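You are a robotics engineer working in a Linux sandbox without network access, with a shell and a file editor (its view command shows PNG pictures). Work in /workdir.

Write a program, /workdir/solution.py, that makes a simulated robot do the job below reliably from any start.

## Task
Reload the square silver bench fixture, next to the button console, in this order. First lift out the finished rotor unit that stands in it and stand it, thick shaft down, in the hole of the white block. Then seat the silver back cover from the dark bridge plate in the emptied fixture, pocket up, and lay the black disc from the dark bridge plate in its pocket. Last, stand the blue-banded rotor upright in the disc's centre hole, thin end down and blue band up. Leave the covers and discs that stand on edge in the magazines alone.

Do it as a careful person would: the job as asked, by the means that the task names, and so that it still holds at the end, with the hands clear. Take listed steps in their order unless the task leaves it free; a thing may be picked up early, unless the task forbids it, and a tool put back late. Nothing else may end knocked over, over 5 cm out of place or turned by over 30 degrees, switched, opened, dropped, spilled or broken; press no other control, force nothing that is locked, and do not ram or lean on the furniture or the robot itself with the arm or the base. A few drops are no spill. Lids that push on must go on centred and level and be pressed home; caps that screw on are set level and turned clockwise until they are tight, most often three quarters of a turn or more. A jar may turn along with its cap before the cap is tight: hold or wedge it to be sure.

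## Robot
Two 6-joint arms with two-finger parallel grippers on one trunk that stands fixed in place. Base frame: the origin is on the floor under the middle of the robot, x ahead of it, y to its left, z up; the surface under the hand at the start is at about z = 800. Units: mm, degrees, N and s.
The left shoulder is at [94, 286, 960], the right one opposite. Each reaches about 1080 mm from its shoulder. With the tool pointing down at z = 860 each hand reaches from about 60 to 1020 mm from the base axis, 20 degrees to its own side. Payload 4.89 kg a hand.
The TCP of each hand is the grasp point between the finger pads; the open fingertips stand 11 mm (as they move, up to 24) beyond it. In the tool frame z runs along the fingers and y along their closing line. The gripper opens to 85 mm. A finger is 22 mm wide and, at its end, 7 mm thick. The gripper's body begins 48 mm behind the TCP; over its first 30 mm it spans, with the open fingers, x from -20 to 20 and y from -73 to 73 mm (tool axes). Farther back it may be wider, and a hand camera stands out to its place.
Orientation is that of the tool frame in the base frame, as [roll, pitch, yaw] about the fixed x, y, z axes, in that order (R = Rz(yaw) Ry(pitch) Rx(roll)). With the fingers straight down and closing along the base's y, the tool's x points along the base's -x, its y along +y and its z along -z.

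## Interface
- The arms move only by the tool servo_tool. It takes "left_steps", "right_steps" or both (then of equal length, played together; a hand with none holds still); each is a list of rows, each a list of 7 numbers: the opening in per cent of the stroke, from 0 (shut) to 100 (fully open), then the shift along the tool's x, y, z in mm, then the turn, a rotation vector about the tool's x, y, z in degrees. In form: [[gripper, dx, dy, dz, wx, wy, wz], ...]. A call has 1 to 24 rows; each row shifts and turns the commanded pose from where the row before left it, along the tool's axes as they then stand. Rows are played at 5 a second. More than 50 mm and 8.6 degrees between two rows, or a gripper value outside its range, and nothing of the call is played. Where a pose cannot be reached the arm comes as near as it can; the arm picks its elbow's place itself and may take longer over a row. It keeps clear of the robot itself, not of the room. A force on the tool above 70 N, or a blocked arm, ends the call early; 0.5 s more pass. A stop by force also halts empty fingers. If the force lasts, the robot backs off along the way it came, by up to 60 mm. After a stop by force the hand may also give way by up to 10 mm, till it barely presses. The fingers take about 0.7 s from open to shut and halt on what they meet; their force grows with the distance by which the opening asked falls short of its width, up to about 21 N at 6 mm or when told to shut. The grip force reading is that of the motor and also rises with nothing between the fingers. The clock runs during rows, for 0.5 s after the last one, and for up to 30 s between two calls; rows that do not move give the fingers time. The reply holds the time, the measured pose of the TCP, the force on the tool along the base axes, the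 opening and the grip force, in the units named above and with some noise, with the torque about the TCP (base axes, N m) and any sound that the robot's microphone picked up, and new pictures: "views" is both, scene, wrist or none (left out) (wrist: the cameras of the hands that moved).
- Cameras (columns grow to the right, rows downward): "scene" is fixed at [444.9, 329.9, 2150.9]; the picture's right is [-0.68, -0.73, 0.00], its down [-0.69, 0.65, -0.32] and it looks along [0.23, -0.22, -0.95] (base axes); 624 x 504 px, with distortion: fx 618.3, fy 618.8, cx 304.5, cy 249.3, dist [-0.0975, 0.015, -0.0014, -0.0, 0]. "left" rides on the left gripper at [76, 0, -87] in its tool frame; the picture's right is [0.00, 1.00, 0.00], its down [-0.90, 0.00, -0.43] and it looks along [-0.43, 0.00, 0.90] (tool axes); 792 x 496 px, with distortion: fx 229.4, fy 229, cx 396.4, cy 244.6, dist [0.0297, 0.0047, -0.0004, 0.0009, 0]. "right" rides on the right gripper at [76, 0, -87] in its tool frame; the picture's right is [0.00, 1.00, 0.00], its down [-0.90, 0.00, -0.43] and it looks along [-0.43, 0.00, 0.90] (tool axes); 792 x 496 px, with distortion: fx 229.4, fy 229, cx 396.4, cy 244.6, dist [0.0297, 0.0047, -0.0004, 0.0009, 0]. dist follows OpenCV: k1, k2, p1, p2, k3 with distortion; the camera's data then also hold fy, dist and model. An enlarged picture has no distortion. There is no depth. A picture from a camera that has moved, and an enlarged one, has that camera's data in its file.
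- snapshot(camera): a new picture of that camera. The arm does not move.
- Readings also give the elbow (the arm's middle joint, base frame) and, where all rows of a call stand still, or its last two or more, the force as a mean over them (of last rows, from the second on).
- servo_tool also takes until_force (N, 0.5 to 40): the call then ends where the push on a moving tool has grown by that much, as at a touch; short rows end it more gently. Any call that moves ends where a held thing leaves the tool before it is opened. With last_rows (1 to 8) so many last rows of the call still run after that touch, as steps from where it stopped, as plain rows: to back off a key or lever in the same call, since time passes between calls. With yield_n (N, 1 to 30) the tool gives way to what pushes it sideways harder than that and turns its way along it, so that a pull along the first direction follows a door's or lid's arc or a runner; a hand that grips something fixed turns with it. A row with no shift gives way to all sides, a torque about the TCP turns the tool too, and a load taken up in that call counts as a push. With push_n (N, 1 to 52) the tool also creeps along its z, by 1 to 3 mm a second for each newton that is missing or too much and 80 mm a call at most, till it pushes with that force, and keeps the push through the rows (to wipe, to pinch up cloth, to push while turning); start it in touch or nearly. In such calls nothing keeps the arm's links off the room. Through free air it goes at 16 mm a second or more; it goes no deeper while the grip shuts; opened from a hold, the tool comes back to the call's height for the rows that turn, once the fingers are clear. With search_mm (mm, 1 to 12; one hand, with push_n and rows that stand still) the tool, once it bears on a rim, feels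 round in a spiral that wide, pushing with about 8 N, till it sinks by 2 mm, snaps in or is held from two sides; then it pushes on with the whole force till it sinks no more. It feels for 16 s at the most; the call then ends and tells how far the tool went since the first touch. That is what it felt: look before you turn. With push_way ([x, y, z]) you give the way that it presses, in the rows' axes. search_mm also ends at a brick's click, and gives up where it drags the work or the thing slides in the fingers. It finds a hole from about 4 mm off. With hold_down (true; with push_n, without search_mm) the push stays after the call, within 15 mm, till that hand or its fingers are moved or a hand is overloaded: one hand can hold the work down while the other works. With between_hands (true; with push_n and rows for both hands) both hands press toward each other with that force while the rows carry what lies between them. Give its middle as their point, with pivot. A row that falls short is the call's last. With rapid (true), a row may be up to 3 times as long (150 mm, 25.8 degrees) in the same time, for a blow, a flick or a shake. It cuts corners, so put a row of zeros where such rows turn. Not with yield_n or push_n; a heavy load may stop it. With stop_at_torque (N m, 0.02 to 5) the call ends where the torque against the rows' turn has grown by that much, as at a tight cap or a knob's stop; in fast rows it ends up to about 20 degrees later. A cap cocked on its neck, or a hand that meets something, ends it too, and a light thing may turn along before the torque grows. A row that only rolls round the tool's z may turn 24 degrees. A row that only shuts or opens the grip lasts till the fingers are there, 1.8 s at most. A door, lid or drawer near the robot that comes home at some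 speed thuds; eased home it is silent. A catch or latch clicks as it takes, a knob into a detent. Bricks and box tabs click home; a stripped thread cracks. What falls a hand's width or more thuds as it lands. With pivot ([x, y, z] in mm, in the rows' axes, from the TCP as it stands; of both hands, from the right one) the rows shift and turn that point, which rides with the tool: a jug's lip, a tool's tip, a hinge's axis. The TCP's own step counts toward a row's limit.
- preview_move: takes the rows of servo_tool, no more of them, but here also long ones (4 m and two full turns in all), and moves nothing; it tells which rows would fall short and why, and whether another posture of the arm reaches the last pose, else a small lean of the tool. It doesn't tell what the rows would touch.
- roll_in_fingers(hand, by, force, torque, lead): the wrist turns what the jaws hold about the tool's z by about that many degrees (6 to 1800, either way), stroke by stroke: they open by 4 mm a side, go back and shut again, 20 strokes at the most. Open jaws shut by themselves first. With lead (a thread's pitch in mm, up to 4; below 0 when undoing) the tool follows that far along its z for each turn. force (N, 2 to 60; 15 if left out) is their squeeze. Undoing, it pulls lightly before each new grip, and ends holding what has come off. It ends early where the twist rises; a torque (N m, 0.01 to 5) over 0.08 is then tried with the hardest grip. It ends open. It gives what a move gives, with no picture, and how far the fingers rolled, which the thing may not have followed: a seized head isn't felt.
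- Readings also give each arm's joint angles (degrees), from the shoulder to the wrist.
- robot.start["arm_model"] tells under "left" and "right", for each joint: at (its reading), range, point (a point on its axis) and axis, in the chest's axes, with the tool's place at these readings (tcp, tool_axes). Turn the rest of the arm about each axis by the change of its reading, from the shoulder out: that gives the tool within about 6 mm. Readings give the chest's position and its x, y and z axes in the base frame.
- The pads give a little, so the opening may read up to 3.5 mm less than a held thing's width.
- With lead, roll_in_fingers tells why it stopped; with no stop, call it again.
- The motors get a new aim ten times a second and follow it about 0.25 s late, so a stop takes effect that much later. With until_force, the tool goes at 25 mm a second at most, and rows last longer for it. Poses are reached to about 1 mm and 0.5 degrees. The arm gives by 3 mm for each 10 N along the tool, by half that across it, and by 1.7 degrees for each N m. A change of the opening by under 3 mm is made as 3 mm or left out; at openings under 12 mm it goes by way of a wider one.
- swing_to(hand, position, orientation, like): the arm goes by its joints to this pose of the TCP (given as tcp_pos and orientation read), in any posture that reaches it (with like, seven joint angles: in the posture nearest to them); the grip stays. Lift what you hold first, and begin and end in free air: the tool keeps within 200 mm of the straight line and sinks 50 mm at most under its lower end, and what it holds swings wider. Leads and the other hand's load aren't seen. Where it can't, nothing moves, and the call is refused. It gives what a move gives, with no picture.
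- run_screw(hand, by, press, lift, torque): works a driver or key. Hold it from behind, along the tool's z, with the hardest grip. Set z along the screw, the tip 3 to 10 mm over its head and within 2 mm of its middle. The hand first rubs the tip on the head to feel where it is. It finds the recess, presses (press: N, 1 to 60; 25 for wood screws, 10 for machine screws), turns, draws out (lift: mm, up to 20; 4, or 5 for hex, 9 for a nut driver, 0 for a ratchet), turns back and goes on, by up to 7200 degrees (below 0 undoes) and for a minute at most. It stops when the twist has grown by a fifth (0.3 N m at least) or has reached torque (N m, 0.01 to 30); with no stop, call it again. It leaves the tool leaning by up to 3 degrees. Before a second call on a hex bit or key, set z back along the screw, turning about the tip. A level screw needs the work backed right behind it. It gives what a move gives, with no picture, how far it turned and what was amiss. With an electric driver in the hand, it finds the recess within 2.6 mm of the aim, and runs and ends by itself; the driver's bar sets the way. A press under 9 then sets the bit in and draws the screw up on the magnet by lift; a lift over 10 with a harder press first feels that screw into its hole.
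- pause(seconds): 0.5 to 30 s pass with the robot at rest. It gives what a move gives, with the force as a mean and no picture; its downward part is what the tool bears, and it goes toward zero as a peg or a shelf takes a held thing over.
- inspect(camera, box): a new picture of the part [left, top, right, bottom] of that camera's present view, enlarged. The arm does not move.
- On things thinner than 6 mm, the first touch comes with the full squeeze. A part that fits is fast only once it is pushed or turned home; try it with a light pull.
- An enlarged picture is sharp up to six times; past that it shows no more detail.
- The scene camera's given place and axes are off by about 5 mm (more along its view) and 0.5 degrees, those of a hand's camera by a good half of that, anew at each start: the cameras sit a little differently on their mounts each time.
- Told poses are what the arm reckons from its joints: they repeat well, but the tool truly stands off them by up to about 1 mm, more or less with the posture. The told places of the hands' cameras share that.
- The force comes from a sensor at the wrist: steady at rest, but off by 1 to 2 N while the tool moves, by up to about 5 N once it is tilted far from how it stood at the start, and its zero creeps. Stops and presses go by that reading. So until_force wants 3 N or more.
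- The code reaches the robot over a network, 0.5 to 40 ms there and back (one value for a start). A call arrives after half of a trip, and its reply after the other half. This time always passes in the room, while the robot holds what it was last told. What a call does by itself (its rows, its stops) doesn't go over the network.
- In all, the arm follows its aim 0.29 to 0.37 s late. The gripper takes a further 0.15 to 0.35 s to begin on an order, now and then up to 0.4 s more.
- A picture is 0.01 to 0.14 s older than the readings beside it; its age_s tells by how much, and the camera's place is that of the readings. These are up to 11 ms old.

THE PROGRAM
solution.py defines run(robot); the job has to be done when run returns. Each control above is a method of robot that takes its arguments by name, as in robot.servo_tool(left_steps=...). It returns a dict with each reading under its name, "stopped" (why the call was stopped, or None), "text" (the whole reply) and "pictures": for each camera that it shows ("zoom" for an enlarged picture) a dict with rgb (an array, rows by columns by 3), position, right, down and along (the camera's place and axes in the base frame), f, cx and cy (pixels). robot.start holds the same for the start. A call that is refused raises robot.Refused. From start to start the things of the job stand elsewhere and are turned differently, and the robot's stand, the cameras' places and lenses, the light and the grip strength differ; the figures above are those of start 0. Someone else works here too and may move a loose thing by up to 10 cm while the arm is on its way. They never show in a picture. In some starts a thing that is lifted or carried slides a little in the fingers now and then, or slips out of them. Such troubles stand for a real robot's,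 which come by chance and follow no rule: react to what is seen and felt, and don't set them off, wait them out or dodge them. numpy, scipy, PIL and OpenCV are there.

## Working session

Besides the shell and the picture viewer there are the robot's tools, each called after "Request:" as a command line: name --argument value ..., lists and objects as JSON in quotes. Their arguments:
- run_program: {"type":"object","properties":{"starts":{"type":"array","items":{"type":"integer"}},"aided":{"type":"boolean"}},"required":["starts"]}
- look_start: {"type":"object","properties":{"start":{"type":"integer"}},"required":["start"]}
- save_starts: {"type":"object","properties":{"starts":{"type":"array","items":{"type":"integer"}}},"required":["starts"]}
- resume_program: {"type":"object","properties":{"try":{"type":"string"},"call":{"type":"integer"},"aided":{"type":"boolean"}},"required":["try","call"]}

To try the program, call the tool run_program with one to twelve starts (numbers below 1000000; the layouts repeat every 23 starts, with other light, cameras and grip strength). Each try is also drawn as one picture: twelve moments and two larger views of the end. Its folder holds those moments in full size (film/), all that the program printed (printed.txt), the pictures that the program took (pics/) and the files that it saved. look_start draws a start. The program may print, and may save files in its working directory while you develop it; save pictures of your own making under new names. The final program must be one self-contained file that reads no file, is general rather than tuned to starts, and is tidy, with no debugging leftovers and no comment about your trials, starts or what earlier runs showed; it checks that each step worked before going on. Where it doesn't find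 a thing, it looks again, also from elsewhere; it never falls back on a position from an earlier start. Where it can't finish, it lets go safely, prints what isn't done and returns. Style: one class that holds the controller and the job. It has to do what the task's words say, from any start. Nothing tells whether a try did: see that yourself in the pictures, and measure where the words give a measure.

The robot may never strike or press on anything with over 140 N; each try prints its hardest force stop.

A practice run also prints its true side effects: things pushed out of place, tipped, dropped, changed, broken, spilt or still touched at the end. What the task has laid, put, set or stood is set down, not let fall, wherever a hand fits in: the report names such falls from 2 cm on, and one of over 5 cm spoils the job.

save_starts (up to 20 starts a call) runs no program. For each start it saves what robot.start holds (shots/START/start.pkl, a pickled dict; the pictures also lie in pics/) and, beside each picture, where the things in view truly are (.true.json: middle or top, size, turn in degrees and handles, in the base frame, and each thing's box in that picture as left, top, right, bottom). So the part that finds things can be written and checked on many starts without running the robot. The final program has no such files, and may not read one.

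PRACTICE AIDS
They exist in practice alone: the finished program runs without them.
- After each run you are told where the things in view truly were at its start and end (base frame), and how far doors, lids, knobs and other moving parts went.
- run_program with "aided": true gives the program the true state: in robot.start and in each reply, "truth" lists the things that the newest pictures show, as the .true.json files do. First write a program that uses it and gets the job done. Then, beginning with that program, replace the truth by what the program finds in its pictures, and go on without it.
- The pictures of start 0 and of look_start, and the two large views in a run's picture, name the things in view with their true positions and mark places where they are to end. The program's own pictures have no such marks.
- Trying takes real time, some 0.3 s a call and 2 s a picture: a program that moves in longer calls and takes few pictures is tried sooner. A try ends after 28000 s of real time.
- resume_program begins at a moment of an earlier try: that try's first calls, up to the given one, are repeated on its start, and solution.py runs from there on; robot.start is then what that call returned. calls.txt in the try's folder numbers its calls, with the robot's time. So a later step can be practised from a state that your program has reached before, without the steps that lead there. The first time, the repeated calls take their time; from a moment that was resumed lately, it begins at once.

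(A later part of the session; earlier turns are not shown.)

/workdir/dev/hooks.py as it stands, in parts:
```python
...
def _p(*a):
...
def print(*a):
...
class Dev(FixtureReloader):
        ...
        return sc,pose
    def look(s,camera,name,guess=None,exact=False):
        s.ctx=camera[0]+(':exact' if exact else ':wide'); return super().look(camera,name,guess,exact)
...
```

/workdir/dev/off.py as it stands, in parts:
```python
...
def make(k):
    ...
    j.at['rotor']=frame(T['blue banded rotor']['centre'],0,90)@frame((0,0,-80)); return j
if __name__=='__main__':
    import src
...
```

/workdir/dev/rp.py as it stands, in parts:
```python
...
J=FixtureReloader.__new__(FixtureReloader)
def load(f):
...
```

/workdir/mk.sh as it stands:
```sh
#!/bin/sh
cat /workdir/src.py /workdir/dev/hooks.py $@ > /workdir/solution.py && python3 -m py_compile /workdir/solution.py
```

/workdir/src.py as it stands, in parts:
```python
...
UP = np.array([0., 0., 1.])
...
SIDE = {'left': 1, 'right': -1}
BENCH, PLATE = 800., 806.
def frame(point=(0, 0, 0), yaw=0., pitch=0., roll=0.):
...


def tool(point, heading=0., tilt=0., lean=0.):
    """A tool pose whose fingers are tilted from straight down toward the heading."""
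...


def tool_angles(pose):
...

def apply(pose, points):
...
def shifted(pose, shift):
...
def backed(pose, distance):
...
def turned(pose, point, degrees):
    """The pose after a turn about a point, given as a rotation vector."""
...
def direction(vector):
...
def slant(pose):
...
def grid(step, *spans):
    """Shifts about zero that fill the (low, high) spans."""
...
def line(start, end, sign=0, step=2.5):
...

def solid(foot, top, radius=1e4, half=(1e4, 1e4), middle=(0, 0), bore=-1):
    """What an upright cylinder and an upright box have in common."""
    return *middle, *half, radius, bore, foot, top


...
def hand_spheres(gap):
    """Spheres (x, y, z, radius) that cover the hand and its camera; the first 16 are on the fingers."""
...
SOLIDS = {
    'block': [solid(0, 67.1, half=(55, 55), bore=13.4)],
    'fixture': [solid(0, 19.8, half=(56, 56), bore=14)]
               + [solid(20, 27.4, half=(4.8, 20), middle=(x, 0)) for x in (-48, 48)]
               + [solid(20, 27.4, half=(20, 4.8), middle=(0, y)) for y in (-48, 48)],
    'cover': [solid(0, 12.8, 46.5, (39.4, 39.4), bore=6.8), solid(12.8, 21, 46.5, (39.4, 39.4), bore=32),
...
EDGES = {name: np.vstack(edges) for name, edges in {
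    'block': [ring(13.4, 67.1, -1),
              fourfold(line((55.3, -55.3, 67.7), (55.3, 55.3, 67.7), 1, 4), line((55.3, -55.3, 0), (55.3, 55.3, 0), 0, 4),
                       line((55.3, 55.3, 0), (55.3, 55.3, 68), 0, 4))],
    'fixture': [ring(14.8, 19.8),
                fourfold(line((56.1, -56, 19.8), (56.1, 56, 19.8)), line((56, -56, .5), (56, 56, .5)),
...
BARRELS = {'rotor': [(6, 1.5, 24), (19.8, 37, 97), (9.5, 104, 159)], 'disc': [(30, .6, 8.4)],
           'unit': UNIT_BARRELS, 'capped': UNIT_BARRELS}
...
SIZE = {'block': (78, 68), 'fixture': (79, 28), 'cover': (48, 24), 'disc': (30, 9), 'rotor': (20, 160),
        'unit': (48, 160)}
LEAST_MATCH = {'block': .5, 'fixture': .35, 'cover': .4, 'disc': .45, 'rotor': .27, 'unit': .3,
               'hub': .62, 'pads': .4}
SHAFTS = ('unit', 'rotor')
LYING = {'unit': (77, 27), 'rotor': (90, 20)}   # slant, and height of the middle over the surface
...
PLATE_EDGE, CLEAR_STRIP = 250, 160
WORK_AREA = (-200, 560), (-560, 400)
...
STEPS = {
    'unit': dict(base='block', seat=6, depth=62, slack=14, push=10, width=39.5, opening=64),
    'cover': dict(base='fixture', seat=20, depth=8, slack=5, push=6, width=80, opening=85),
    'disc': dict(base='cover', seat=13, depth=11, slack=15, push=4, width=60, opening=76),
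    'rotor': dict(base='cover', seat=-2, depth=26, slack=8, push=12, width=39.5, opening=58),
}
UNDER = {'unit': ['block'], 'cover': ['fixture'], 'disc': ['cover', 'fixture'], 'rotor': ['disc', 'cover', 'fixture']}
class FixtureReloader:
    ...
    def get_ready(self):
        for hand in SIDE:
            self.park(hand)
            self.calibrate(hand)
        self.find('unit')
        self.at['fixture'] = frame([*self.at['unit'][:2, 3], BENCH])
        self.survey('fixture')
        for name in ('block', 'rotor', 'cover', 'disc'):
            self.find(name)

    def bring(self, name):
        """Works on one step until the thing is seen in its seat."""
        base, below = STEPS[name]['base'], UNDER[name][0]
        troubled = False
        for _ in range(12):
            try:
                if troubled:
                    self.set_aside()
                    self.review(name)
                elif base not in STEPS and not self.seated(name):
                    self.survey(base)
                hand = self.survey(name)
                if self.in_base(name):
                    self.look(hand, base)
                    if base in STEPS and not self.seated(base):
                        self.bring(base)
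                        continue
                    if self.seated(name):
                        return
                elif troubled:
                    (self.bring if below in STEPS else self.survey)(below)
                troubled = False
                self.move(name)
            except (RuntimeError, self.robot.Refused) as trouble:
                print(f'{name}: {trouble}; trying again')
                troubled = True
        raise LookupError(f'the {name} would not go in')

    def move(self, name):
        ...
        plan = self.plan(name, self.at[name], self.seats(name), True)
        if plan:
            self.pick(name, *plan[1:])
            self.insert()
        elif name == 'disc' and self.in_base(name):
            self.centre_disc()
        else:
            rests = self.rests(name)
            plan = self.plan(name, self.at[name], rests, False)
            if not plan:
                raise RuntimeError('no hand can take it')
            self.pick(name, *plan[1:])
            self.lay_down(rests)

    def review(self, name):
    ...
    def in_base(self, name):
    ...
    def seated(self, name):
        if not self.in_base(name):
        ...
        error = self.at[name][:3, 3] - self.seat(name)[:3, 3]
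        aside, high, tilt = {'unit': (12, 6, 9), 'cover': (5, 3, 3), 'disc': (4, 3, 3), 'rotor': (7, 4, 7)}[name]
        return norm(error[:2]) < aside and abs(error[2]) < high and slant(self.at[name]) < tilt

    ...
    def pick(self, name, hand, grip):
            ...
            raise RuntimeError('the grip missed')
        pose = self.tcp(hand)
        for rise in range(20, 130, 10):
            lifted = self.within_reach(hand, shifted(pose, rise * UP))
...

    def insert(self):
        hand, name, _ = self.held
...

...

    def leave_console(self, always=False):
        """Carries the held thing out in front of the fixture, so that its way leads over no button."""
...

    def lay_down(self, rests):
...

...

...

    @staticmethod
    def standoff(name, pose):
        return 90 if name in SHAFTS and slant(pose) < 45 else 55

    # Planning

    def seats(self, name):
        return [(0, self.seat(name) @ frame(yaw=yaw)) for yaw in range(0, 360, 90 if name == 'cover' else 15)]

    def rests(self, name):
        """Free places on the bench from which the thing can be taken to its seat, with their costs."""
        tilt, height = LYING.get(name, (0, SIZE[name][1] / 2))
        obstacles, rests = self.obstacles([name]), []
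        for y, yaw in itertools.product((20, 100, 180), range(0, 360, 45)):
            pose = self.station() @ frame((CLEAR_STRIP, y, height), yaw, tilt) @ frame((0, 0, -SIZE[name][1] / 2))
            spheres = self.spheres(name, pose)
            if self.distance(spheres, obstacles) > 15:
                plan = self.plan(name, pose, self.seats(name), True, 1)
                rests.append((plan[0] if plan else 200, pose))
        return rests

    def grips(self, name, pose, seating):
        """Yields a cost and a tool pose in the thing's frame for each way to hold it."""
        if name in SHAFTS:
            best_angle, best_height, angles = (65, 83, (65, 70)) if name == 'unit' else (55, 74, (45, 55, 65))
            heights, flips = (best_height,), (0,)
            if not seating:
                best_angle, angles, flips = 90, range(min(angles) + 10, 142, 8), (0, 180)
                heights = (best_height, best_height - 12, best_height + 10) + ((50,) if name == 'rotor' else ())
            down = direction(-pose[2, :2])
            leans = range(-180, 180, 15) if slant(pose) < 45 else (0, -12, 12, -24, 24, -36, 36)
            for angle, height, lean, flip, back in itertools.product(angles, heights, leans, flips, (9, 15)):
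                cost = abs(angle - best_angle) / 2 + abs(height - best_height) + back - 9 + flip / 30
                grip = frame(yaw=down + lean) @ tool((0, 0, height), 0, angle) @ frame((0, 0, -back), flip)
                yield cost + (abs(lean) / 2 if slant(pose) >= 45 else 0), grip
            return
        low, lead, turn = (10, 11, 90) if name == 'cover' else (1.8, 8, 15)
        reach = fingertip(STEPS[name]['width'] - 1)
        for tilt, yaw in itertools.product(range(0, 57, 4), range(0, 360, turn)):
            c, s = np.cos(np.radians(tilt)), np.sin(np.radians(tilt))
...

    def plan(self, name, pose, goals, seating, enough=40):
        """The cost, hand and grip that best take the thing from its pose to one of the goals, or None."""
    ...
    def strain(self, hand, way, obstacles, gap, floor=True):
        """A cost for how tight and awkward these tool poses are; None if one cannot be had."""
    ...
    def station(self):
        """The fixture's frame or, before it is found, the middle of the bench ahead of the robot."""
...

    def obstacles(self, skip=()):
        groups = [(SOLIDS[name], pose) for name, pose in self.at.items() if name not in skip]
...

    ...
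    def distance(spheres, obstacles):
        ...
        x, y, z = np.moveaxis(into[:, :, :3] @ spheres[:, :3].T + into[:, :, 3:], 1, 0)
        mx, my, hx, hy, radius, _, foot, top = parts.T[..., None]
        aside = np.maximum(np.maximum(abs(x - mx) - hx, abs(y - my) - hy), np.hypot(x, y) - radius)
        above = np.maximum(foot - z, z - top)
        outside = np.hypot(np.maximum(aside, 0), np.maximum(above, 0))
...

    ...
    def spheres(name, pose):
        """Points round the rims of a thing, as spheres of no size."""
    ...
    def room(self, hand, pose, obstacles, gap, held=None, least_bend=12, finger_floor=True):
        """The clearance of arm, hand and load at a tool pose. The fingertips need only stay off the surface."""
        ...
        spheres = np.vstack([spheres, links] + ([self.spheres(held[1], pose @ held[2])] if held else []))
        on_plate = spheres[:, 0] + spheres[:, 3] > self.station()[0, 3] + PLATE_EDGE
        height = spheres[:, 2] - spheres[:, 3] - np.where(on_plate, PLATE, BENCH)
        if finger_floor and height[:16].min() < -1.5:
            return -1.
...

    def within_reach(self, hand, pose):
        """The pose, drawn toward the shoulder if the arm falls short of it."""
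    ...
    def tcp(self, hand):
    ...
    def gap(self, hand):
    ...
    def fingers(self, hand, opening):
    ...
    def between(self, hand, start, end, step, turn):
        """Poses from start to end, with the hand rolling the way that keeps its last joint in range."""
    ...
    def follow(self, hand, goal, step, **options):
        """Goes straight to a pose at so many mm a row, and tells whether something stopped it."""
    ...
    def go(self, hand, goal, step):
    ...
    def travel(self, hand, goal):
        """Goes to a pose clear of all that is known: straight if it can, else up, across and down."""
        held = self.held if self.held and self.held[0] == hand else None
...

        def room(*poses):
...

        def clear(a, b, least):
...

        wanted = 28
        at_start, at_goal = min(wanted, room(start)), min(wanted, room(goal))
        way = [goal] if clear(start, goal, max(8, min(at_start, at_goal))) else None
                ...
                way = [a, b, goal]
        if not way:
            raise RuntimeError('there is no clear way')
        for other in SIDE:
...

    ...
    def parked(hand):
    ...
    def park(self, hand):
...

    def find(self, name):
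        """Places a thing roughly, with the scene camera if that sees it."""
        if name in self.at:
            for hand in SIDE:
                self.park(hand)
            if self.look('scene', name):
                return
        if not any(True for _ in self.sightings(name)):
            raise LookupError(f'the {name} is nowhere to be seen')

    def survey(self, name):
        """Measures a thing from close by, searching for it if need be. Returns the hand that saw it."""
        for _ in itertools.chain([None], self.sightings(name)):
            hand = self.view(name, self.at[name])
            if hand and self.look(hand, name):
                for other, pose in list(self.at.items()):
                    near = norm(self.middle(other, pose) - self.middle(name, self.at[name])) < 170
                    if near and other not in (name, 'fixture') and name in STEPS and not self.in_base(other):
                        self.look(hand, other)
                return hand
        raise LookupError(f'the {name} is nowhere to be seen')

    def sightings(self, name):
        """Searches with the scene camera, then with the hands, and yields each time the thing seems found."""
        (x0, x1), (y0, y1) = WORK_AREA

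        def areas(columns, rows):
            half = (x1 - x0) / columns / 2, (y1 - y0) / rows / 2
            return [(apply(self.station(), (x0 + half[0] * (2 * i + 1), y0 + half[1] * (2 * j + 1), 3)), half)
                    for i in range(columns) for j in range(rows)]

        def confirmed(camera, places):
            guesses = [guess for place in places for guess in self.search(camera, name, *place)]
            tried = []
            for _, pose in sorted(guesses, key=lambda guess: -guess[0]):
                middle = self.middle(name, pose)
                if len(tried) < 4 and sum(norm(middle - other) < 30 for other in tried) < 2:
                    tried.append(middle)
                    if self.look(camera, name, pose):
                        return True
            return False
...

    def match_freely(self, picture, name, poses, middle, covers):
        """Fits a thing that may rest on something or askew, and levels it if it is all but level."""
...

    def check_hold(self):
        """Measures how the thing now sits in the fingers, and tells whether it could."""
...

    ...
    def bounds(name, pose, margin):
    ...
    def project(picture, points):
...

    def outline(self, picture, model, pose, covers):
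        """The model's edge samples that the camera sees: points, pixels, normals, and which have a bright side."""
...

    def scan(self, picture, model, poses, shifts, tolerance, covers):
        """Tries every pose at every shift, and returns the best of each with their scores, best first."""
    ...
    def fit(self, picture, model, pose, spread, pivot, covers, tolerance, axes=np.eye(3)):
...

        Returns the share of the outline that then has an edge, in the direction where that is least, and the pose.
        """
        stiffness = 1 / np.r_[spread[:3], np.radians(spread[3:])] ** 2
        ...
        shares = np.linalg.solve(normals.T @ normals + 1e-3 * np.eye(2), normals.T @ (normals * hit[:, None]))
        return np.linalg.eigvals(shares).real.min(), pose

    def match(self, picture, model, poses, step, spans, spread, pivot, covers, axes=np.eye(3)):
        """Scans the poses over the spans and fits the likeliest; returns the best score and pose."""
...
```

View /workdir/pics/m.png

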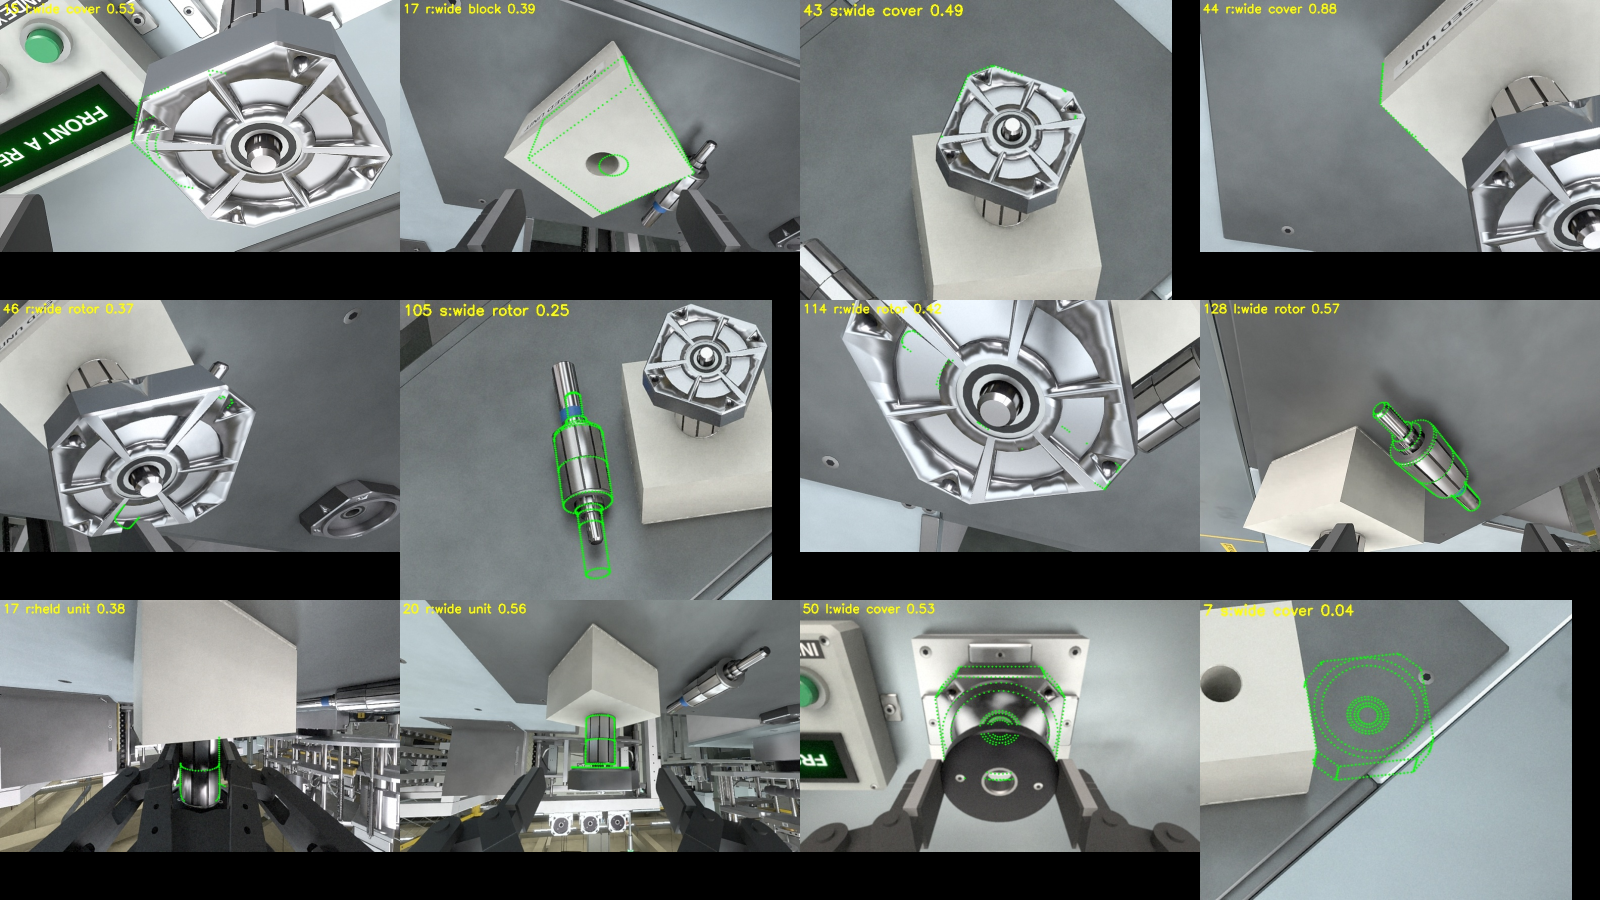

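```bash
cd /workdir && cp src.py dev/src_v2.py && python3 - <<'EOF'
s=open('src.py').read()
def rep(a,b,n=1):
    global s
    assert s.count(a)==n,(a,s.count(a))
    s=s.replace(a,b)
def sub(start,end,new):
    global s
    a=s.index(start); b=s.index(end,a); s=s[:a]+new+s[b:]
rep("middle=(0, 0), bore=-1):","middle=(0, 0), bore=-1e4):")
rep('''    """What an upright cylinder and an upright box have in common."""''','''    """What an upright cylinder and an upright box have in common, less a bore."""''')
rep("""        mx, my, hx, hy, radius, _, foot, top = parts.T[..., None]
        aside = np.maximum(np.maximum(abs(x - mx) - hx, abs(y - my) - hy), np.hypot(x, y) - radius)
""","""        mx, my, hx, hy, radius, bore, foot, top = parts.T[..., None]
        aside = np.max([abs(x - mx) - hx, abs(y - my) - hy, np.hypot(x, y) - radius, bore - np.hypot(x, y)], 0)
""")
rep("""        self.find('unit')
        self.at['fixture'] = frame([*self.at['unit'][:2, 3], BENCH])
        self.survey('fixture')
""","""        seen_from_above = self.find('unit')
        self.at['fixture'] = frame([*self.at['unit'][:2, 3], BENCH])
        self.survey('fixture')
        error = (self.at['fixture'] - self.at['unit'])[:3, 3] + 4 * UP
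        if seen_from_above:
            self.mount['scene'] = shifted(self.mount['scene'], error)
        self.at['unit'] = shifted(self.at['unit'], error)
""")
rep("""                    if self.seated(name):
                        return
""","""                    if self.seated(name):
                        self.at[name] = self.seat(name) if name in SHAFTS else self.at[name]
                        return
""")
rep("'unit': (12, 6, 9)","'unit': (18, 6, 10)")
rep("""            if not plan:
                raise RuntimeError('no hand can take it')
            self.pick(name, *plan[1:])
            self.lay_down(rests)
""","""            if plan:
                self.pick(name, *plan[1:])
                self.lay_down(rests)
            else:
                self.push_free(name)
""")
sub("        pose = self.tcp(hand)\n        for rise in","    def insert(self",'''        lifts = [self.within_reach(hand, shifted(self.tcp(hand), rise * UP)) for rise in range(25, 135, 10)]
        rooms = [self.room(hand, lift, self.obstacles(), self.gap(hand), self.held) for lift in lifts]
        free = (lift for lift, room, above in zip(lifts, rooms, rooms[1:]) if room > (8 if above < room + 2 else 22))
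        self.go(hand, next(free, lifts[-1]), 8)

''')
rep("""    def leave_console(self""",'''    def push_free(self, name):
        """Pushes a thing with the shut fingers out of a place where no grip is to be had."""
        pose, others, everything = self.at[name], self.obstacles([name]), self.obstacles()
        body, middle = self.spheres(name, pose), self.middle(name, pose)
        first = direction(pose[:, 2] if name in SHAFTS else pose[:, 0])
        options = []
        for heading, length in itertools.product(first + np.arange(0, 360, 15), (50, 90)):
            way = frame(yaw=heading)[:3, 0]
            rooms = [self.distance(body + [*(way * length * part), 0], others) for part in np.linspace(0, 1, 6)]
            end = middle + length * way
            ahead = apply(inv(self.station()), end)[0]
            if min(rooms) < min(rooms[0], 10) - 2.5 or (ahead > 470 and way[0] > -.1) or (ahead < -100 and way[0] < .1):
                continue
            cost = length / 10 - min(self.distance(np.array([[*end, 0]]), others), 100) + max(0, ahead - 400) / 3
            cost += 15 * abs(np.sin(np.radians(2 * (heading - first))))
            behind = middle - way * (((middle - body[:, :3]) @ way).max() + 22)
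            starts = [(behind, self.surface(behind), 8), (middle, middle[2] + 2, 17)][:1 + (name == 'cover')]
            for (point, floor, play), hand, tilt in itertools.product(starts, SIDE, (0, 15, 30, 45)):
                for facing in heading + np.arange(0, 360, 90):
                    tips = apply(tool((0, 0, 0), facing, tilt), hand_spheres(0)[:16, :3])
                    start = tool(np.r_[point[:2] - tips[:4, :2].mean(0), floor + 2.5 - tips[:, 2].min()], facing, tilt)
                    options.append((cost + tilt / 5, hand, start, shifted(start, (length + play) * way)))
        for _, hand, start, end in sorted(options, key=lambda option: option[0]):
            if (self.strain(hand, [start, backed(start, 60)], everything, 0) is not None
                    and self.strain(hand, [(start + end) / 2, end, backed(end, 60)], others, 0) is not None):
                self.fingers(hand, 0)
                self.travel(hand, backed(start, 60))
                if not self.follow(hand, start, 5, until_force=8):
                    self.follow(hand, end, 4, until_force=20)
                    self.at[name] = shifted(pose, .85 * (self.tcp(hand) - start)[:3, 3])
                self.go(hand, backed(self.tcp(hand), 60), 10)
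                return
        raise RuntimeError('no hand can get at it')

    def leave_console(self''')
rep("""        on_plate = spheres[:, 0] + spheres[:, 3] > self.station()[0, 3] + PLATE_EDGE
        height = spheres[:, 2] - spheres[:, 3] - np.where(on_plate, PLATE, BENCH)
""","""        height = spheres[:, 2] - spheres[:, 3] - self.surface(spheres)
""")
rep("""    def obstacles(self, skip""","""    def surface(self, points):
        return np.where(points[..., 0] > self.station()[0, 3] + PLATE_EDGE - 5, PLATE, BENCH)

    def obstacles(self, skip""")
sub("        wanted = 28\n","        if not way:\n            raise",'''        def ways():
            if clear(start, goal, least):
                yield [goal]
            for length, turn in itertools.product((50, 110), (30, -30, 60, -60, 90, -90)) if held else []:
                aside = shifted(start, length * frame(yaw=direction((goal - start)[:, 3]) + turn)[:3, 0])
                if clear(start, aside, least) and clear(aside, goal, max(least, min(at_goal, 20))):
                    yield [aside, goal]
            for height in max(start[2, 3], goal[2, 3]) + np.array([0, 25, 50, 80, 120, 170, 230]):
                a, b = (self.within_reach(hand, shifted(pose, (height - pose[2, 3]) * UP)) for pose in (start, goal))
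                if clear(a, b, wanted) and clear(start, a, min(at_start, 10)) and clear(b, goal, min(at_goal, 10)):
                    yield [a, b, goal]

        wanted = 28
        at_start, at_goal = min(wanted, room(start)), min(wanted, room(goal))
        least = max(8, min(at_start, at_goal))
        way = next(ways(), None)
''')
rep("straight if it can, else up, across and down.","straight if it can, else round or over.")
sub("    def find(self","    def match_freely(self",'''    def find(self, name):
        """Places a thing roughly, and tells whether it was the scene camera that saw it."""
        if name in self.at:
            for hand in SIDE:
                self.park(hand)
            score, pose = self.measure('scene', name, self.at[name])
            if score >= LEAST_MATCH[name]:
                if norm((self.middle(name, pose) - self.middle(name, self.at[name]))[:2]) > 10:
                    self.at[name] = pose
                return True
        for camera in self.sightings(name):
            return camera == 'scene'
        raise LookupError(f'the {name} is nowhere to be seen')

    def survey(self, name):
        """Measures a thing from close by, searching for it if need be. Returns the hand that saw it."""
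        def guesses():
            yield
            if name in STEPS and norm(self.middle(name, self.at[name]) - self.seat(name)[:3, 3]) < 200:
                self.at[name] = self.seat(name)
                yield
            yield from self.sightings(name)

        for attempt, _ in enumerate(guesses()):
            hand = self.view(name, self.at[name], attempt)
            if hand and self.look(hand, name):
                for other, pose in list(self.at.items()):
                    near = norm(self.middle(other, pose) - self.middle(name, self.at[name])) < 170
                    if near and other not in (name, 'fixture') and name in STEPS and not self.in_base(other):
                        self.look(hand, other)
                return hand
        raise LookupError(f'the {name} is nowhere to be seen')

    def sightings(self, name):
        """Searches with the scene camera, then with the hands, and yields the camera for each likely place."""
        (x0, x1), (y0, y1) = WORK_AREA

        def areas(columns, rows):
            half = (x1 - x0) / columns / 2, (y1 - y0) / rows / 2
            return [(apply(self.station(), (x0 + half[0] * (2 * i + 1), y0 + half[1] * (2 * j + 1), 3)), half)
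                    for i in range(columns) for j in range(rows)]

        def likely(camera, places):
            guesses = [guess for place in places for guess in self.search(camera, name, *place)]
            tried, found = [], []
            for _, pose in sorted(guesses, key=lambda guess: -guess[0]):
                middle = self.middle(name, pose)
                sure = any(score > LEAST_MATCH[name] + .15 for score, _ in found)
                if not sure and len(tried) < 5 and sum(norm(middle - other) < 30 for other in tried) < 2:
                    tried.append(middle)
                    found.append(self.measure(camera, name, pose))
            for score, pose in sorted(found, key=lambda result: -result[0])[:2]:
                if score >= LEAST_MATCH[name] * (.75 if camera == 'scene' else 1):
                    self.at[name] = pose
                    yield camera

        last = self.middle(name, self.at[name]) if name in self.at else self.station()[:3, 3]
        for columns in (2, 3):
            for hand in SIDE:
                self.park(hand)
            yield from likely('scene', areas(columns, columns))
        places = sorted(areas(3, 4), key=lambda place: norm(place[0] - last))
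        for place in [] if self.held else [(np.r_[last[:2], BENCH + 3], (110, 110))] + places:
            hand = self.view('disc', frame(place[0]), nearest=250)
            if hand:
                yield from likely(hand, [place])

    def view(self, name, pose, attempt=0, nearest=110):
        """Gives a hand's camera a free view of a thing, another at each attempt. Returns the hand, or None."""
        middle, obstacles = self.middle(name, pose), self.obstacles()
        best_tilt = (45 if name in SHAFTS and slant(pose) < 45 else 20) + (0, -10, 10)[attempt % 3]
        best_aside = (0, 30, -30)[attempt % 3]
        options = []
        for hand, tilt, aside, extra in itertools.product(SIDE, range(-20, 60, 10), range(-90, 91, 30), (0, 40, 90)):
            reach = middle - self.shoulder[hand]
            goal = backed(tool(middle, direction(reach) + aside, tilt), nearest + extra)
            waiting = norm(self.tcp(hand)[:3, 3] - self.parked(hand)[:3, 3]) < 20
            cost = abs(tilt - best_tilt) + abs(aside - best_aside) / 3 + extra / 3 + norm(reach) / 15 + 10 * waiting
            options.append((cost, hand, goal))
        covers = [(SOLIDS[other], at) for other, at in self.at.items() if other not in [name] + UNDER.get(name, [])]
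        best = 1e3, None, None
        for cost, hand, goal in sorted(options, key=lambda option: option[0]):
            if cost < best[0] and self.room(hand, goal, obstacles, 85, least_bend=20) > 35:
                cost += 150 * (1 - self.share_in_view(goal @ self.mount[hand], name, pose, covers))
                best = min(best, (cost, hand, goal), key=lambda option: option[0])
        _, hand, goal = best
        if hand:
            self.opening[hand] = 85
            self.travel(hand, goal)
        return hand

    def search(self, camera, name, centre, half):
        """Scored guesses at where the thing rests in an area, however it is turned."""
        yaws = {'disc': [0], 'rotor': [0], 'fixture': range(-21, 22, 7)}.get(name, range(0, 90, 8))
        poses = [frame(centre, yaw) for yaw in yaws]
        if name in SHAFTS and 'fixture' in self.at:
            tilt, height = LYING[name]
            poses += [frame(centre + height * UP, yaw, tilt) @ frame((0, 0, -80)) for yaw in range(0, 360, 8)]
        spans = [(-half[0], half[0]), (-half[1], half[1])]
        corners = itertools.product(*[(low - 50, high + 50) for low, high in spans], (0, 100))
        picture = self.picture(camera, centre + np.array(list(corners)))
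        if not picture:
            return []
        guesses = self.scan(picture, 'capped' if name == 'unit' else name, poses, grid(4, *spans, (0, 0)), 2.4, [])
        if name not in STEPS or 'fixture' not in self.at:
            return guesses[:10]
        others = [self.middle(other, at) for other, at in self.at.items() if other not in [name, 'fixture'] + UNDER[name]]
        obstacles, covers, kept = self.obstacles([name]), self.covers(camera, name), []
        for score, pose in guesses[:40]:
            middle = self.middle(name, pose)
            toward = (picture['pose'][:3, 3] - middle) / (picture['pose'][2, 3] - middle[2])
            raised = (shifted(pose, rise * toward) for rise in range(0, 75, 5))
            pose = next((at for at in raised if self.distance(self.spheres(name, at), obstacles) > -8), pose)
            if (all(norm(middle - other) > 30 for other in others)
                    and self.share_in_view(picture['pose'], name, pose, covers) > .4):
                kept.append((score, pose))
        return kept

    def look(self, hand, name, exact=False):
        """Measures a resting thing near where it is thought to be, and tells whether it is there."""
        if name == 'disc' and norm(self.at[name][:3, 3] - self.at['cover'][:3, 3]) < 45 and self.nested(hand):
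            return True
        score, pose = self.measure(hand, name, self.at[name], exact)
        if score >= LEAST_MATCH[name]:
            self.at[name] = pose
        return score >= LEAST_MATCH[name]

    def measure(self, camera, name, guess, exact=False):
        """The score and pose of the best fit near the guess."""
        middle, covers = self.middle(name, guess), self.covers(camera, name)
        picture = self.picture(camera, self.bounds(name, guess, 8 if exact else 30))
        if not picture:
            return 0., guess
        if exact:
            return self.match(picture, name, [guess], 1, [(-5, 5), (-5, 5), (-1, 1)], (3, 3, 1, .1, .1, 2), middle, covers)
        model = 'capped' if name == 'unit' and camera == 'scene' else name
        lying = name in SHAFTS and slant(guess) > 45
        yaws = range(-8, 9, 4) if lying else [0] if model in ('disc', 'rotor', 'unit') else range(-45, 45, 5)
        poses = [turned(guess, middle, yaw * UP) for yaw in yaws]
        if lying and name == 'rotor':
            poses += [pose @ frame((0, 0, 134), pitch=180) for pose in poses]
        if camera == 'scene':
            return self.match(picture, model, poses, 2, [(-28, 28), (-28, 28), (0, 0)],
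                              (5, 5, .2, .1, .1, 5), middle, covers)
        if name in STEPS:
            return self.match_freely(picture, name, poses, middle, covers)
        low = BENCH - guess[2, 3]
        return self.match(picture, name, poses, 3, [(-30, 30), (-30, 30), (low - 3, low + 9)],
                          (5, 5, 3, .1, .1, 5), middle, covers)

    def nested(self, hand):
        """Tells whether the disc lies down in the cover's pocket, where only its hub stands out."""
        if not self.look(hand, 'cover'):
            return False
        seat, covers = self.seat('disc'), self.covers(hand, 'disc')
        score, pose = self.match(self.picture(hand, self.bounds('disc', seat, 15)), 'hub', [seat], .7,
                                 [(-3, 3), (-3, 3), (0, 0)], (2, 2, .1, .1, .1, .1), seat[:3, 3], covers)
        if score < LEAST_MATCH['hub'] or norm(pose[:3, 3] - seat[:3, 3]) > 3.2:
            return False
        self.at['disc'] = pose
        return True

''')
sub("    def outline(self","    def scan(self",'''    @staticmethod
    def in_view(camera_pose, model, pose, covers):
        """The model's edge samples that the camera sees, and their places."""
        eye = camera_pose[:3, 3]
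        if isinstance(model, str):
            samples, covers = [EDGES[model]], [(SOLIDS[model], pose)] + covers
            x, y, _ = apply(inv(pose), eye)
            for (radius, foot, top), side in itertools.product(BARRELS.get(model, []), (-1, 1)):
                if np.hypot(x, y) > 1.2 * radius:
                    angle = np.arctan2(y, x) + side * np.arccos(radius / np.hypot(x, y))
                    flank = radius * np.cos(angle), radius * np.sin(angle)
                    samples.append(line((*flank, foot), (*flank, top), 0, 2))
            model = np.vstack(samples)
        points = apply(pose, model[:, :3])
        far = norm(eye - points, axis=1, keepdims=True)
        steps = np.minimum(.8 * 1.22 ** np.arange(28), far) / far
        sight = points[:, None] + (eye - points)[:, None] * steps[..., None]
        seen = (points - eye) @ camera_pose[:3, 2] > 20
        for parts, place in covers:
            x, y, z = np.moveaxis(apply(inv(place), sight), -1, 0)
            r = np.hypot(x, y)
            for mx, my, hx, hy, radius, bore, foot, top in parts if r.min() < 130 else []:
                seen &= ~((abs(x - mx) < hx - .15) & (abs(y - my) < hy - .15) & (r < radius - .15) & (r > bore + .15)
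                          & (z > foot + .1) & (z < top - .1)).any(1)
        return model[seen], points[seen]

    def share_in_view(self, camera_pose, model, pose, covers):
        shown, whole = (len(self.in_view(camera_pose, model, pose, some)[0]) for some in (covers, []))
        return shown / max(whole, 1)

    def outline(self, picture, model, pose, covers):
        """The model's edges as the picture should show them: points, pixels, normals, and which have a bright side."""
        samples, points = self.in_view(picture['pose'], model, pose, covers)
        pixels = self.project(picture, points)
        along = self.project(picture, points + .1 * samples[:, 3:6] @ pose[:3, :3].T) - pixels
        normals = np.c_[along[:, 1], -along[:, 0]] / (norm(along, axis=1, keepdims=True) + 1e-9)
        return points, pixels, normals, samples[:, 6] > 0

''')
rep("""        Returns the share of the outline that then has an edge, in the direction where that is least, and the pose.
""","""        Returns a score and the pose. The score is the share of the outline that then has an edge, in the direction
        where that is least, and is less if most of the thing is hidden.
""")
rep("""        return np.linalg.eigvals(shares).real.min(), pose
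""","""        shown = len(points) / len(self.in_view(picture['pose'], model, pose, [])[0])
        return np.linalg.eigvals(shares).real.min() * min(1, shown / .45), pose
""")
open('src.py','w').write(s)
h=open('dev/hooks.py').read()
a=h.index("    def look(s,"); b=h.index("    def check_hold")
h=h[:a]+"""    def measure(s,camera,name,guess,exact=False):
        s.ctx=camera[0]+(':exact' if exact else ':wide'); return super().measure(camera,name,guess,exact)
    def push_free(s,name):
        _p('PUSH',name); return super().push_free(name)
    def centre_disc(s):
        _p('CENTRE disc'); return super().centre_disc()
"""+h[b:]
open('dev/hooks.py','w').write(h)
EOF
cat > dev/a2.py <<'EOF'
from rp import *
import collections
st=collections.defaultdict(list)
for f in sorted(glob.glob('/workdir/runs/011_start[57]/m*.pkl')+glob.glob('/workdir/runs/010_start5/m0[0-8]*.pkl')):
    d=pickle.load(open(f,'rb')); m=d['args'][0]
    if not isinstance(m,str): continue
    st[m,d['ctx'][2:]].append(J.share_in_view(d['pic']['pose'],m,d['result'][1],d['args'][6]))
for k,v in sorted(st.items()): print(k,(np.sort(v)[:10]*100).round())
EOF
cd dev; OMP_NUM_THREADS=1 python3 a2.py; cd ..; OMP_NUM_THREADS=1 python3 dev/off.py 0 5 7
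```

```text
('block', 'exact') [94. 94. 94.]
('block', 'wide') [75. 77. 77. 77. 77. 77. 77. 77. 79. 79.]
('capped', 'wide') [100. 100. 100.]
('cover', 'exact') [ 46.  48.  48.  63.  66. 100. 100. 100. 100.]
('cover', 'held') [ 93.  94.  96. 100. 100. 100. 100. 100. 100. 100.]
('cover', 'wide') [60. 62. 72. 72. 72. 73. 73. 75. 76. 76.]
('disc', 'exact') [ 73.  74.  75.  75.  75.  76.  95. 100. 100. 100.]
('disc', 'held') [100. 100. 100. 100. 100. 100. 100. 100. 100. 100.]
('disc', 'wide') [77. 77. 77. 77. 78. 80. 91. 91. 92. 97.]
('fixture', 'exact') [49. 56. 57.]
('fixture', 'wide') [ 62.  66.  80.  82.  85.  93.  95.  95.  96. 100.]
('hub', 'wide') [100. 100.]
('rotor', 'exact') [ 99. 100. 100. 100. 100. 100.]
('rotor', 'held') [63. 65. 70. 70. 70. 71. 71. 71. 77. 77.]
('rotor', 'wide') [ 89.  90. 100. 100. 100. 100. 100. 100. 100. 100.]
('unit', 'exact') [91. 91. 91.]
('unit', 'held') [27. 28. 29. 63. 66. 67. 70. 72. 72. 76.]
('unit', 'wide') [71. 73. 73. 73. 75. 91. 93. 93.]
0  | unit l -60,65,0 > -51,65 | cover l 1,20,0 > 0,20 | disc l -4,0,0 > -15,0 | rotor l 9,19,-25 > 0,21 | rotor l 0,-35,0 > 0,55 3s
5  | unit r 30,65,0 > 28,65 | cover l 33,44,0 > 0,44 | disc l -7,4,0 > -15,4 | rotor l 9,36,-15 > 0,37 | rotor l 0,-25,0 > 0,65 2s
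7  | unit r 30,65,0 > 30,65 | cover l 3,32,0 > 0,32 | disc l -12,0,0 > -15,0 | rotor r 3,13,-12 > 0,13 | rotor l 0,-35,0 > 0,55 2s
```

```bash
cd /workdir && cat > dev/mc.py <<'EOF'
from off import *
import src, collections
def scenario(seed,name=None):
    r=np.random.default_rng(seed); k=int(r.integers(23)); j=make(k)
    name=name or list(STEPS)[r.integers(4)]
    for h in SIDE: j.park(h)
    start=j.middle(name,j.at[name]); 
    for o in STEPS:
        if o==name: break
        j.at[o]=j.seat(o)
    end=j.seat(name)[:3,3]; mode=r.random()
    while True:
        p=start+(end-start)*r.random()+r.normal(0,60,3)
        if mode<.3 and name in SHAFTS: p=j.at['block'][:3,3]+r.normal(0,90,3)
        if mode>.8: p=j.at['fixture'][:3,3]+r.normal(0,90,3)
        if not -100<p[0]-j.at['fixture'][0,3]<520 or not -490<p[1]-j.at['fixture'][1,3]<290: continue
        tilt,h=LYING.get(name,(0,SIZE[name][1]/2))
        pose=frame((p[0],p[1],j.surface(p)+h),r.uniform(0,360),tilt)@frame((0,0,-SIZE[name][1]/2))
        ax=apply(pose,[(0,0,z) for z in np.linspace(0,SIZE[name][1],17)])
        d=min(j.distance(j.spheres(name,pose),j.obstacles([name])),j.distance(np.c_[ax,np.full(17,5)],j.obstacles([name])))
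        if d>0 and (d<25 or .3<mode<.8 or name not in SHAFTS and mode<.3): break
    j.at[name]=pose; return j,k,name,d
if __name__=='__main__':
    C=collections.Counter()
    for seed in range(int(sys.argv[1]),int(sys.argv[2])):
        j,k,name,d=scenario(seed,*sys.argv[3:]); msgs=[]; src.print=lambda *a: msgs.append(a[0]); t=time.time()
        pf=j.push_free
        def push(n): j.line+=' | PUSH'; j.width=0; pf(n)
        j.push_free=push; j.review=lambda n:None
        rel=j.middle(name,j.at[name])-j.at['fixture'][:3,3]; az=direction(j.at[name][:,2]); ok=True
        try: j.bring(name)
        except (LookupError,AssertionError) as e: ok=False; msgs.append(repr(e))
        C[name,ok,'PUSH' in j.line]+=1
        if not ok or msgs or j.line.count('|')>3 or time.time()-t>20: print(seed,k,name,ok,'F',j.at['fixture'][:2,3],'rel',rel[:2].round(),'az %.0f d %.0f'%(az,d),j.line[:150],collections.Counter(msgs).most_common(2),'%.0fs'%(time.time()-t),flush=True)
    print(sorted(C.items()))
EOF
cd dev; (OMP_NUM_THREADS=1 timeout 560 python3 mc.py 0 60 > /tmp/a.txt 2>&1 &); OMP_NUM_THREADS=1 timeout 560 python3 mc.py 60 120 > /tmp/b.txt 2>&1; sleep 10; cat /tmp/a.txt /tmp/b.txt | cut -c1-330
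```

```text
10 17 rotor False F [600. 125.] rel [ 468. -295.] az -126 d 21  | PUSH | PUSH | PUSH | PUSH | PUSH | PUSH | PUSH | PUSH | PUSH | PUSH | PUSH | PUSH [('rotor: no hand can get at it; trying again', 12), ("LookupError('the rotor would not go in')", 1)] 13s
17 17 rotor True F [600. 125.] rel [ 451. -308.] az 162 d 16  | rotor r 162,-45,0 | rotor r 162,-45,0 > 135,45 [('rotor: there is no clear way; trying again', 1)] 0s
25 11 unit False F [600. 125.] rel [ 307. -319.] az 154 d 7  | unit r 154,-12,0 > 180,-12 | unit r 180,-12,0 > -180,-12 | unit r -180,-12,0 > -180,-12 | unit r -180,-12,0 > 180,-12 | unit r -180,-12,0 > 180,-12 [('unit: there is no clear way; trying again', 12), ("LookupError('the unit would not go in')", 1)] 13s
30 2 unit False F [550. 175.] rel [ 313. -293.] az -145 d 27  | unit r -140,-11,12 > 180,-12 | unit r -180,-12,0 > 180,-12 | unit r -180,-12,0 > 180,-12 | unit r 180,-12,0 > 180,-12 | unit r 180,-12,0 > -180,-12 [('unit: there is no clear way; trying again', 12), ("LookupError('the unit would not go in')", 1)] 15s
31 12 rotor False F [600. 125.] rel [ 508. -303.] az 109 d 1  | PUSH | PUSH | PUSH | PUSH | PUSH | PUSH | PUSH | PUSH | PUSH | PUSH | PUSH | PUSH [('rotor: no hand can get at it; trying again', 12), ("LookupError('the rotor would not go in')", 1)] 13s
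72 21 rotor False F [550. 225.] rel [ 484. -264.] az -17 d 19  | PUSH | PUSH | PUSH | PUSH | PUSH | PUSH | PUSH | PUSH | PUSH | PUSH | PUSH | PUSH [('rotor: no hand can get at it; trying again', 12), ("LookupError('the rotor would not go in')", 1)] 12s
79 2 rotor False F [550. 175.] rel [ 514. -329.] az -73 d 22  | PUSH | PUSH | PUSH | PUSH | PUSH | PUSH | PUSH | PUSH | PUSH | PUSH | PUSH | PUSH [('rotor: no hand can get at it; trying again', 12), ("LookupError('the rotor would not go in')", 1)] 13s
88 11 unit False F [600. 125.] rel [ 231. -173.] az -116 d 68  | unit r -116,-12,0 > -90,-12 | unit r -90,-12,0 | unit r -90,-12,0 | unit r -90,-12,0 | unit r -90,-12,0 | unit r -90,-12,0 | unit r -90,-12,0 | uni [('unit: there is no clear way; trying again', 12), ("LookupError('the unit would not go in')", 1)] 3s
102 10 unit False F [550. 125.] rel [111.  25.] az 53 d 0  | unit r 53,-7,0 [("AssertionError(('reach', array([755.9, 154.2, 881.6]), array([52.7, -7. , -0. ])))", 1)] 0s
106 12 rotor False F [600. 125.] rel [ 489. -241.] az -12 d 5  | PUSH | PUSH | PUSH | PUSH | PUSH | PUSH | PUSH | PUSH | PUSH | PUSH | PUSH | PUSH [('rotor: no hand can get at it; trying again', 12), ("LookupError('the rotor would not go in')", 1)] 13s
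113 6 unit False F [550.  25.] rel [ 376. -346.] az -87 d 1  | unit r -87,14,24 > 0,14 | unit r 0,-12,0 [("AssertionError(('reach', array([815.4,  15. , 880. ]), array([ -0., -12.,  -0.])))", 1)] 2s
116 5 unit False F [650. 225.] rel [142. -87.] az -45 d 24  | unit r -40,-11,12 [("AssertionError(('reach', array([860.9, 133.2, 871.3]), array([-39.7, -11.5,  11.9])))", 1)] 0s
119 9 rotor True F [600.  75.] rel [ 437. -276.] az -43 d 44  | rotor r -46,13,12 | rotor r -46,13,12 > 0,13 | rotor l 0,-25,0 > 0,65 [('rotor: there is no clear way; trying again', 1)] 3s
[(('cover', True, False), 13), (('disc', True, False), 18), (('rotor', False, True), 3), (('rotor', True, False), 16), (('unit', False, False), 4), (('unit', True, False), 6)]
```

```bash
cd /workdir/dev && cat > dbg.py <<'EOF'
from mc import *
import traceback
for seed in (102,113,116):
    j,k,name,d=scenario(seed); j.review=lambda n:None
    try: j.bring(name)
    except AssertionError as e: print(seed,[f.name for f in traceback.extract_tb(e.__traceback__)])
for seed in (25,88,17,119):
    j,k,name,d=scenario(seed); j.review=lambda n:None
    tr=j.travel
    def travel(hand,goal):
        try: tr(hand,goal)
        except RuntimeError:
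            s=j.tcp(hand); print(seed,name,hand,s[:3,3],tool_angles(s),'->',goal[:3,3],tool_angles(goal),[f.name for f in traceback.extract_stack()][-3:])
            ob=j.obstacles()
            for h in (0,80,170):
                hh=max(s[2,3],goal[2,3])+h
                a,b=(j.within_reach(hand,shifted(p,(hh-p[2,3])*UP)) for p in (s,goal))
                for p,q in ((s,a),(a,b),(b,goal)):
                    print('   ',h,np.array([j.room(hand,x,ob,40,j.held,3,False) for x in [p]+j.between(hand,p,q,40,12)]).round().astype(int).clip(-99,99))
            raise LookupError
    j.travel=travel
    try: j.bring(name)
    except LookupError: pass
EOF
OMP_NUM_THREADS=1 python3 dbg.py
```

```text
102 ['<module>', 'bring', 'move', 'insert', 'leave_console', 'travel', 'go', 'follow', 'servo']
113 ['<module>', 'bring', 'move', 'insert', 'leave_console', 'travel', 'go', 'follow', 'servo']
116 ['<module>', 'bring', 'move', 'insert', 'leave_console', 'travel', 'go', 'follow', 'servo']
25 unit right [ 902.9 -191.5  927.5] [154.1 -12.    0. ] -> [1042.6 -227.2  995.8] [49. 65. -0.] ['move', 'insert', 'travel']
    0 [22 54 87]
    0 [ 87  79 -99 -99 -99 -99 -99 -99 -99  34  34  36]
    0 [36 36]
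    80 [22 57 93 99 99]
    80 [ 99 -99 -99 -99 -99 -99 -99 -99 -99 -99  99  99]
    80 [99 89 63 36]
    170 [22 56 90 99 99 99 99 99]
    170 [ 99 -99 -99 -99 -99 -99 -99 -99 -99 -99  99  99]
    170 [99 99 99 99 70 36]
88 unit right [828.7 -52.1 871.5] [-116.4  -12.    -0. ] -> [1040.7 -217.4  995.8] [-26.  65.  -0.] ['move', 'insert', 'travel']
    0 [28 59 90 99 99]
    0 [ 99  99 -99 -99 -99 -99 -99 -99  34  34  36]
    0 [36 36]
    80 [28 62 96 99 99 99 99]
    80 [ 99 -99 -99 -99 -99 -99 -99 -99 -99  99  99]
    80 [99 89 63 36]
    170 [28 65 99 99 99 99 99 99 99]
    170 [ 99 -99 -99 -99 -99 -99 -99 -99 -99 -99  99]
    170 [99 99 99 99 70 36]
17 rotor right [ 998.1 -167.5  921.3] [-16.6  30.    0. ] -> [1013.6 -170.8  871.3] [161.6 -45.    0. ] ['pick', 'pick', 'travel']
    0 [64 64]
    0 [ 64  63  58  51 -99 -99 -99 -99 -99 -99 -99 -99 -99 -99 -99  55  56  57]
    0 [57 34 17]
    80 [64 71 71 77]
    80 [ 77  75 -99 -99 -99 -99 -99 -99 -99 -99 -99 -99 -99 -99 -99 -99  70  69]
    80 [69 61 62 41 17]
    170 [64 72 74 89 99 99]
    170 [ 99 -99 -99 -99 -99 -99 -99 -99 -99 -99 -99 -99 -99 -99 -99 -99 -99  99]
    170 [99 99 78 62 61 44 17]
119 rotor right [ 969.8 -215.7 1013.9] [12.6 20.   0. ] -> [ 993.3 -180.   892.7] [-45.6  12.7  12.3] ['pick', 'pick', 'travel']
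    0 [34 34]
    0 [34 35 36 38 43 49 52]
    0 [52 41 25 16  6]
    80 [34 69 99]
    80 [ 99 -99 -99 -99 -99 -99  99]
    80 [99 80 54 39 24 16  6]
    170 [34 61 94 99 99 99]
    170 [ 99  99  99 -99  99  99  99]
    170 [99 99 99 90 58 35 24 16  6]
```

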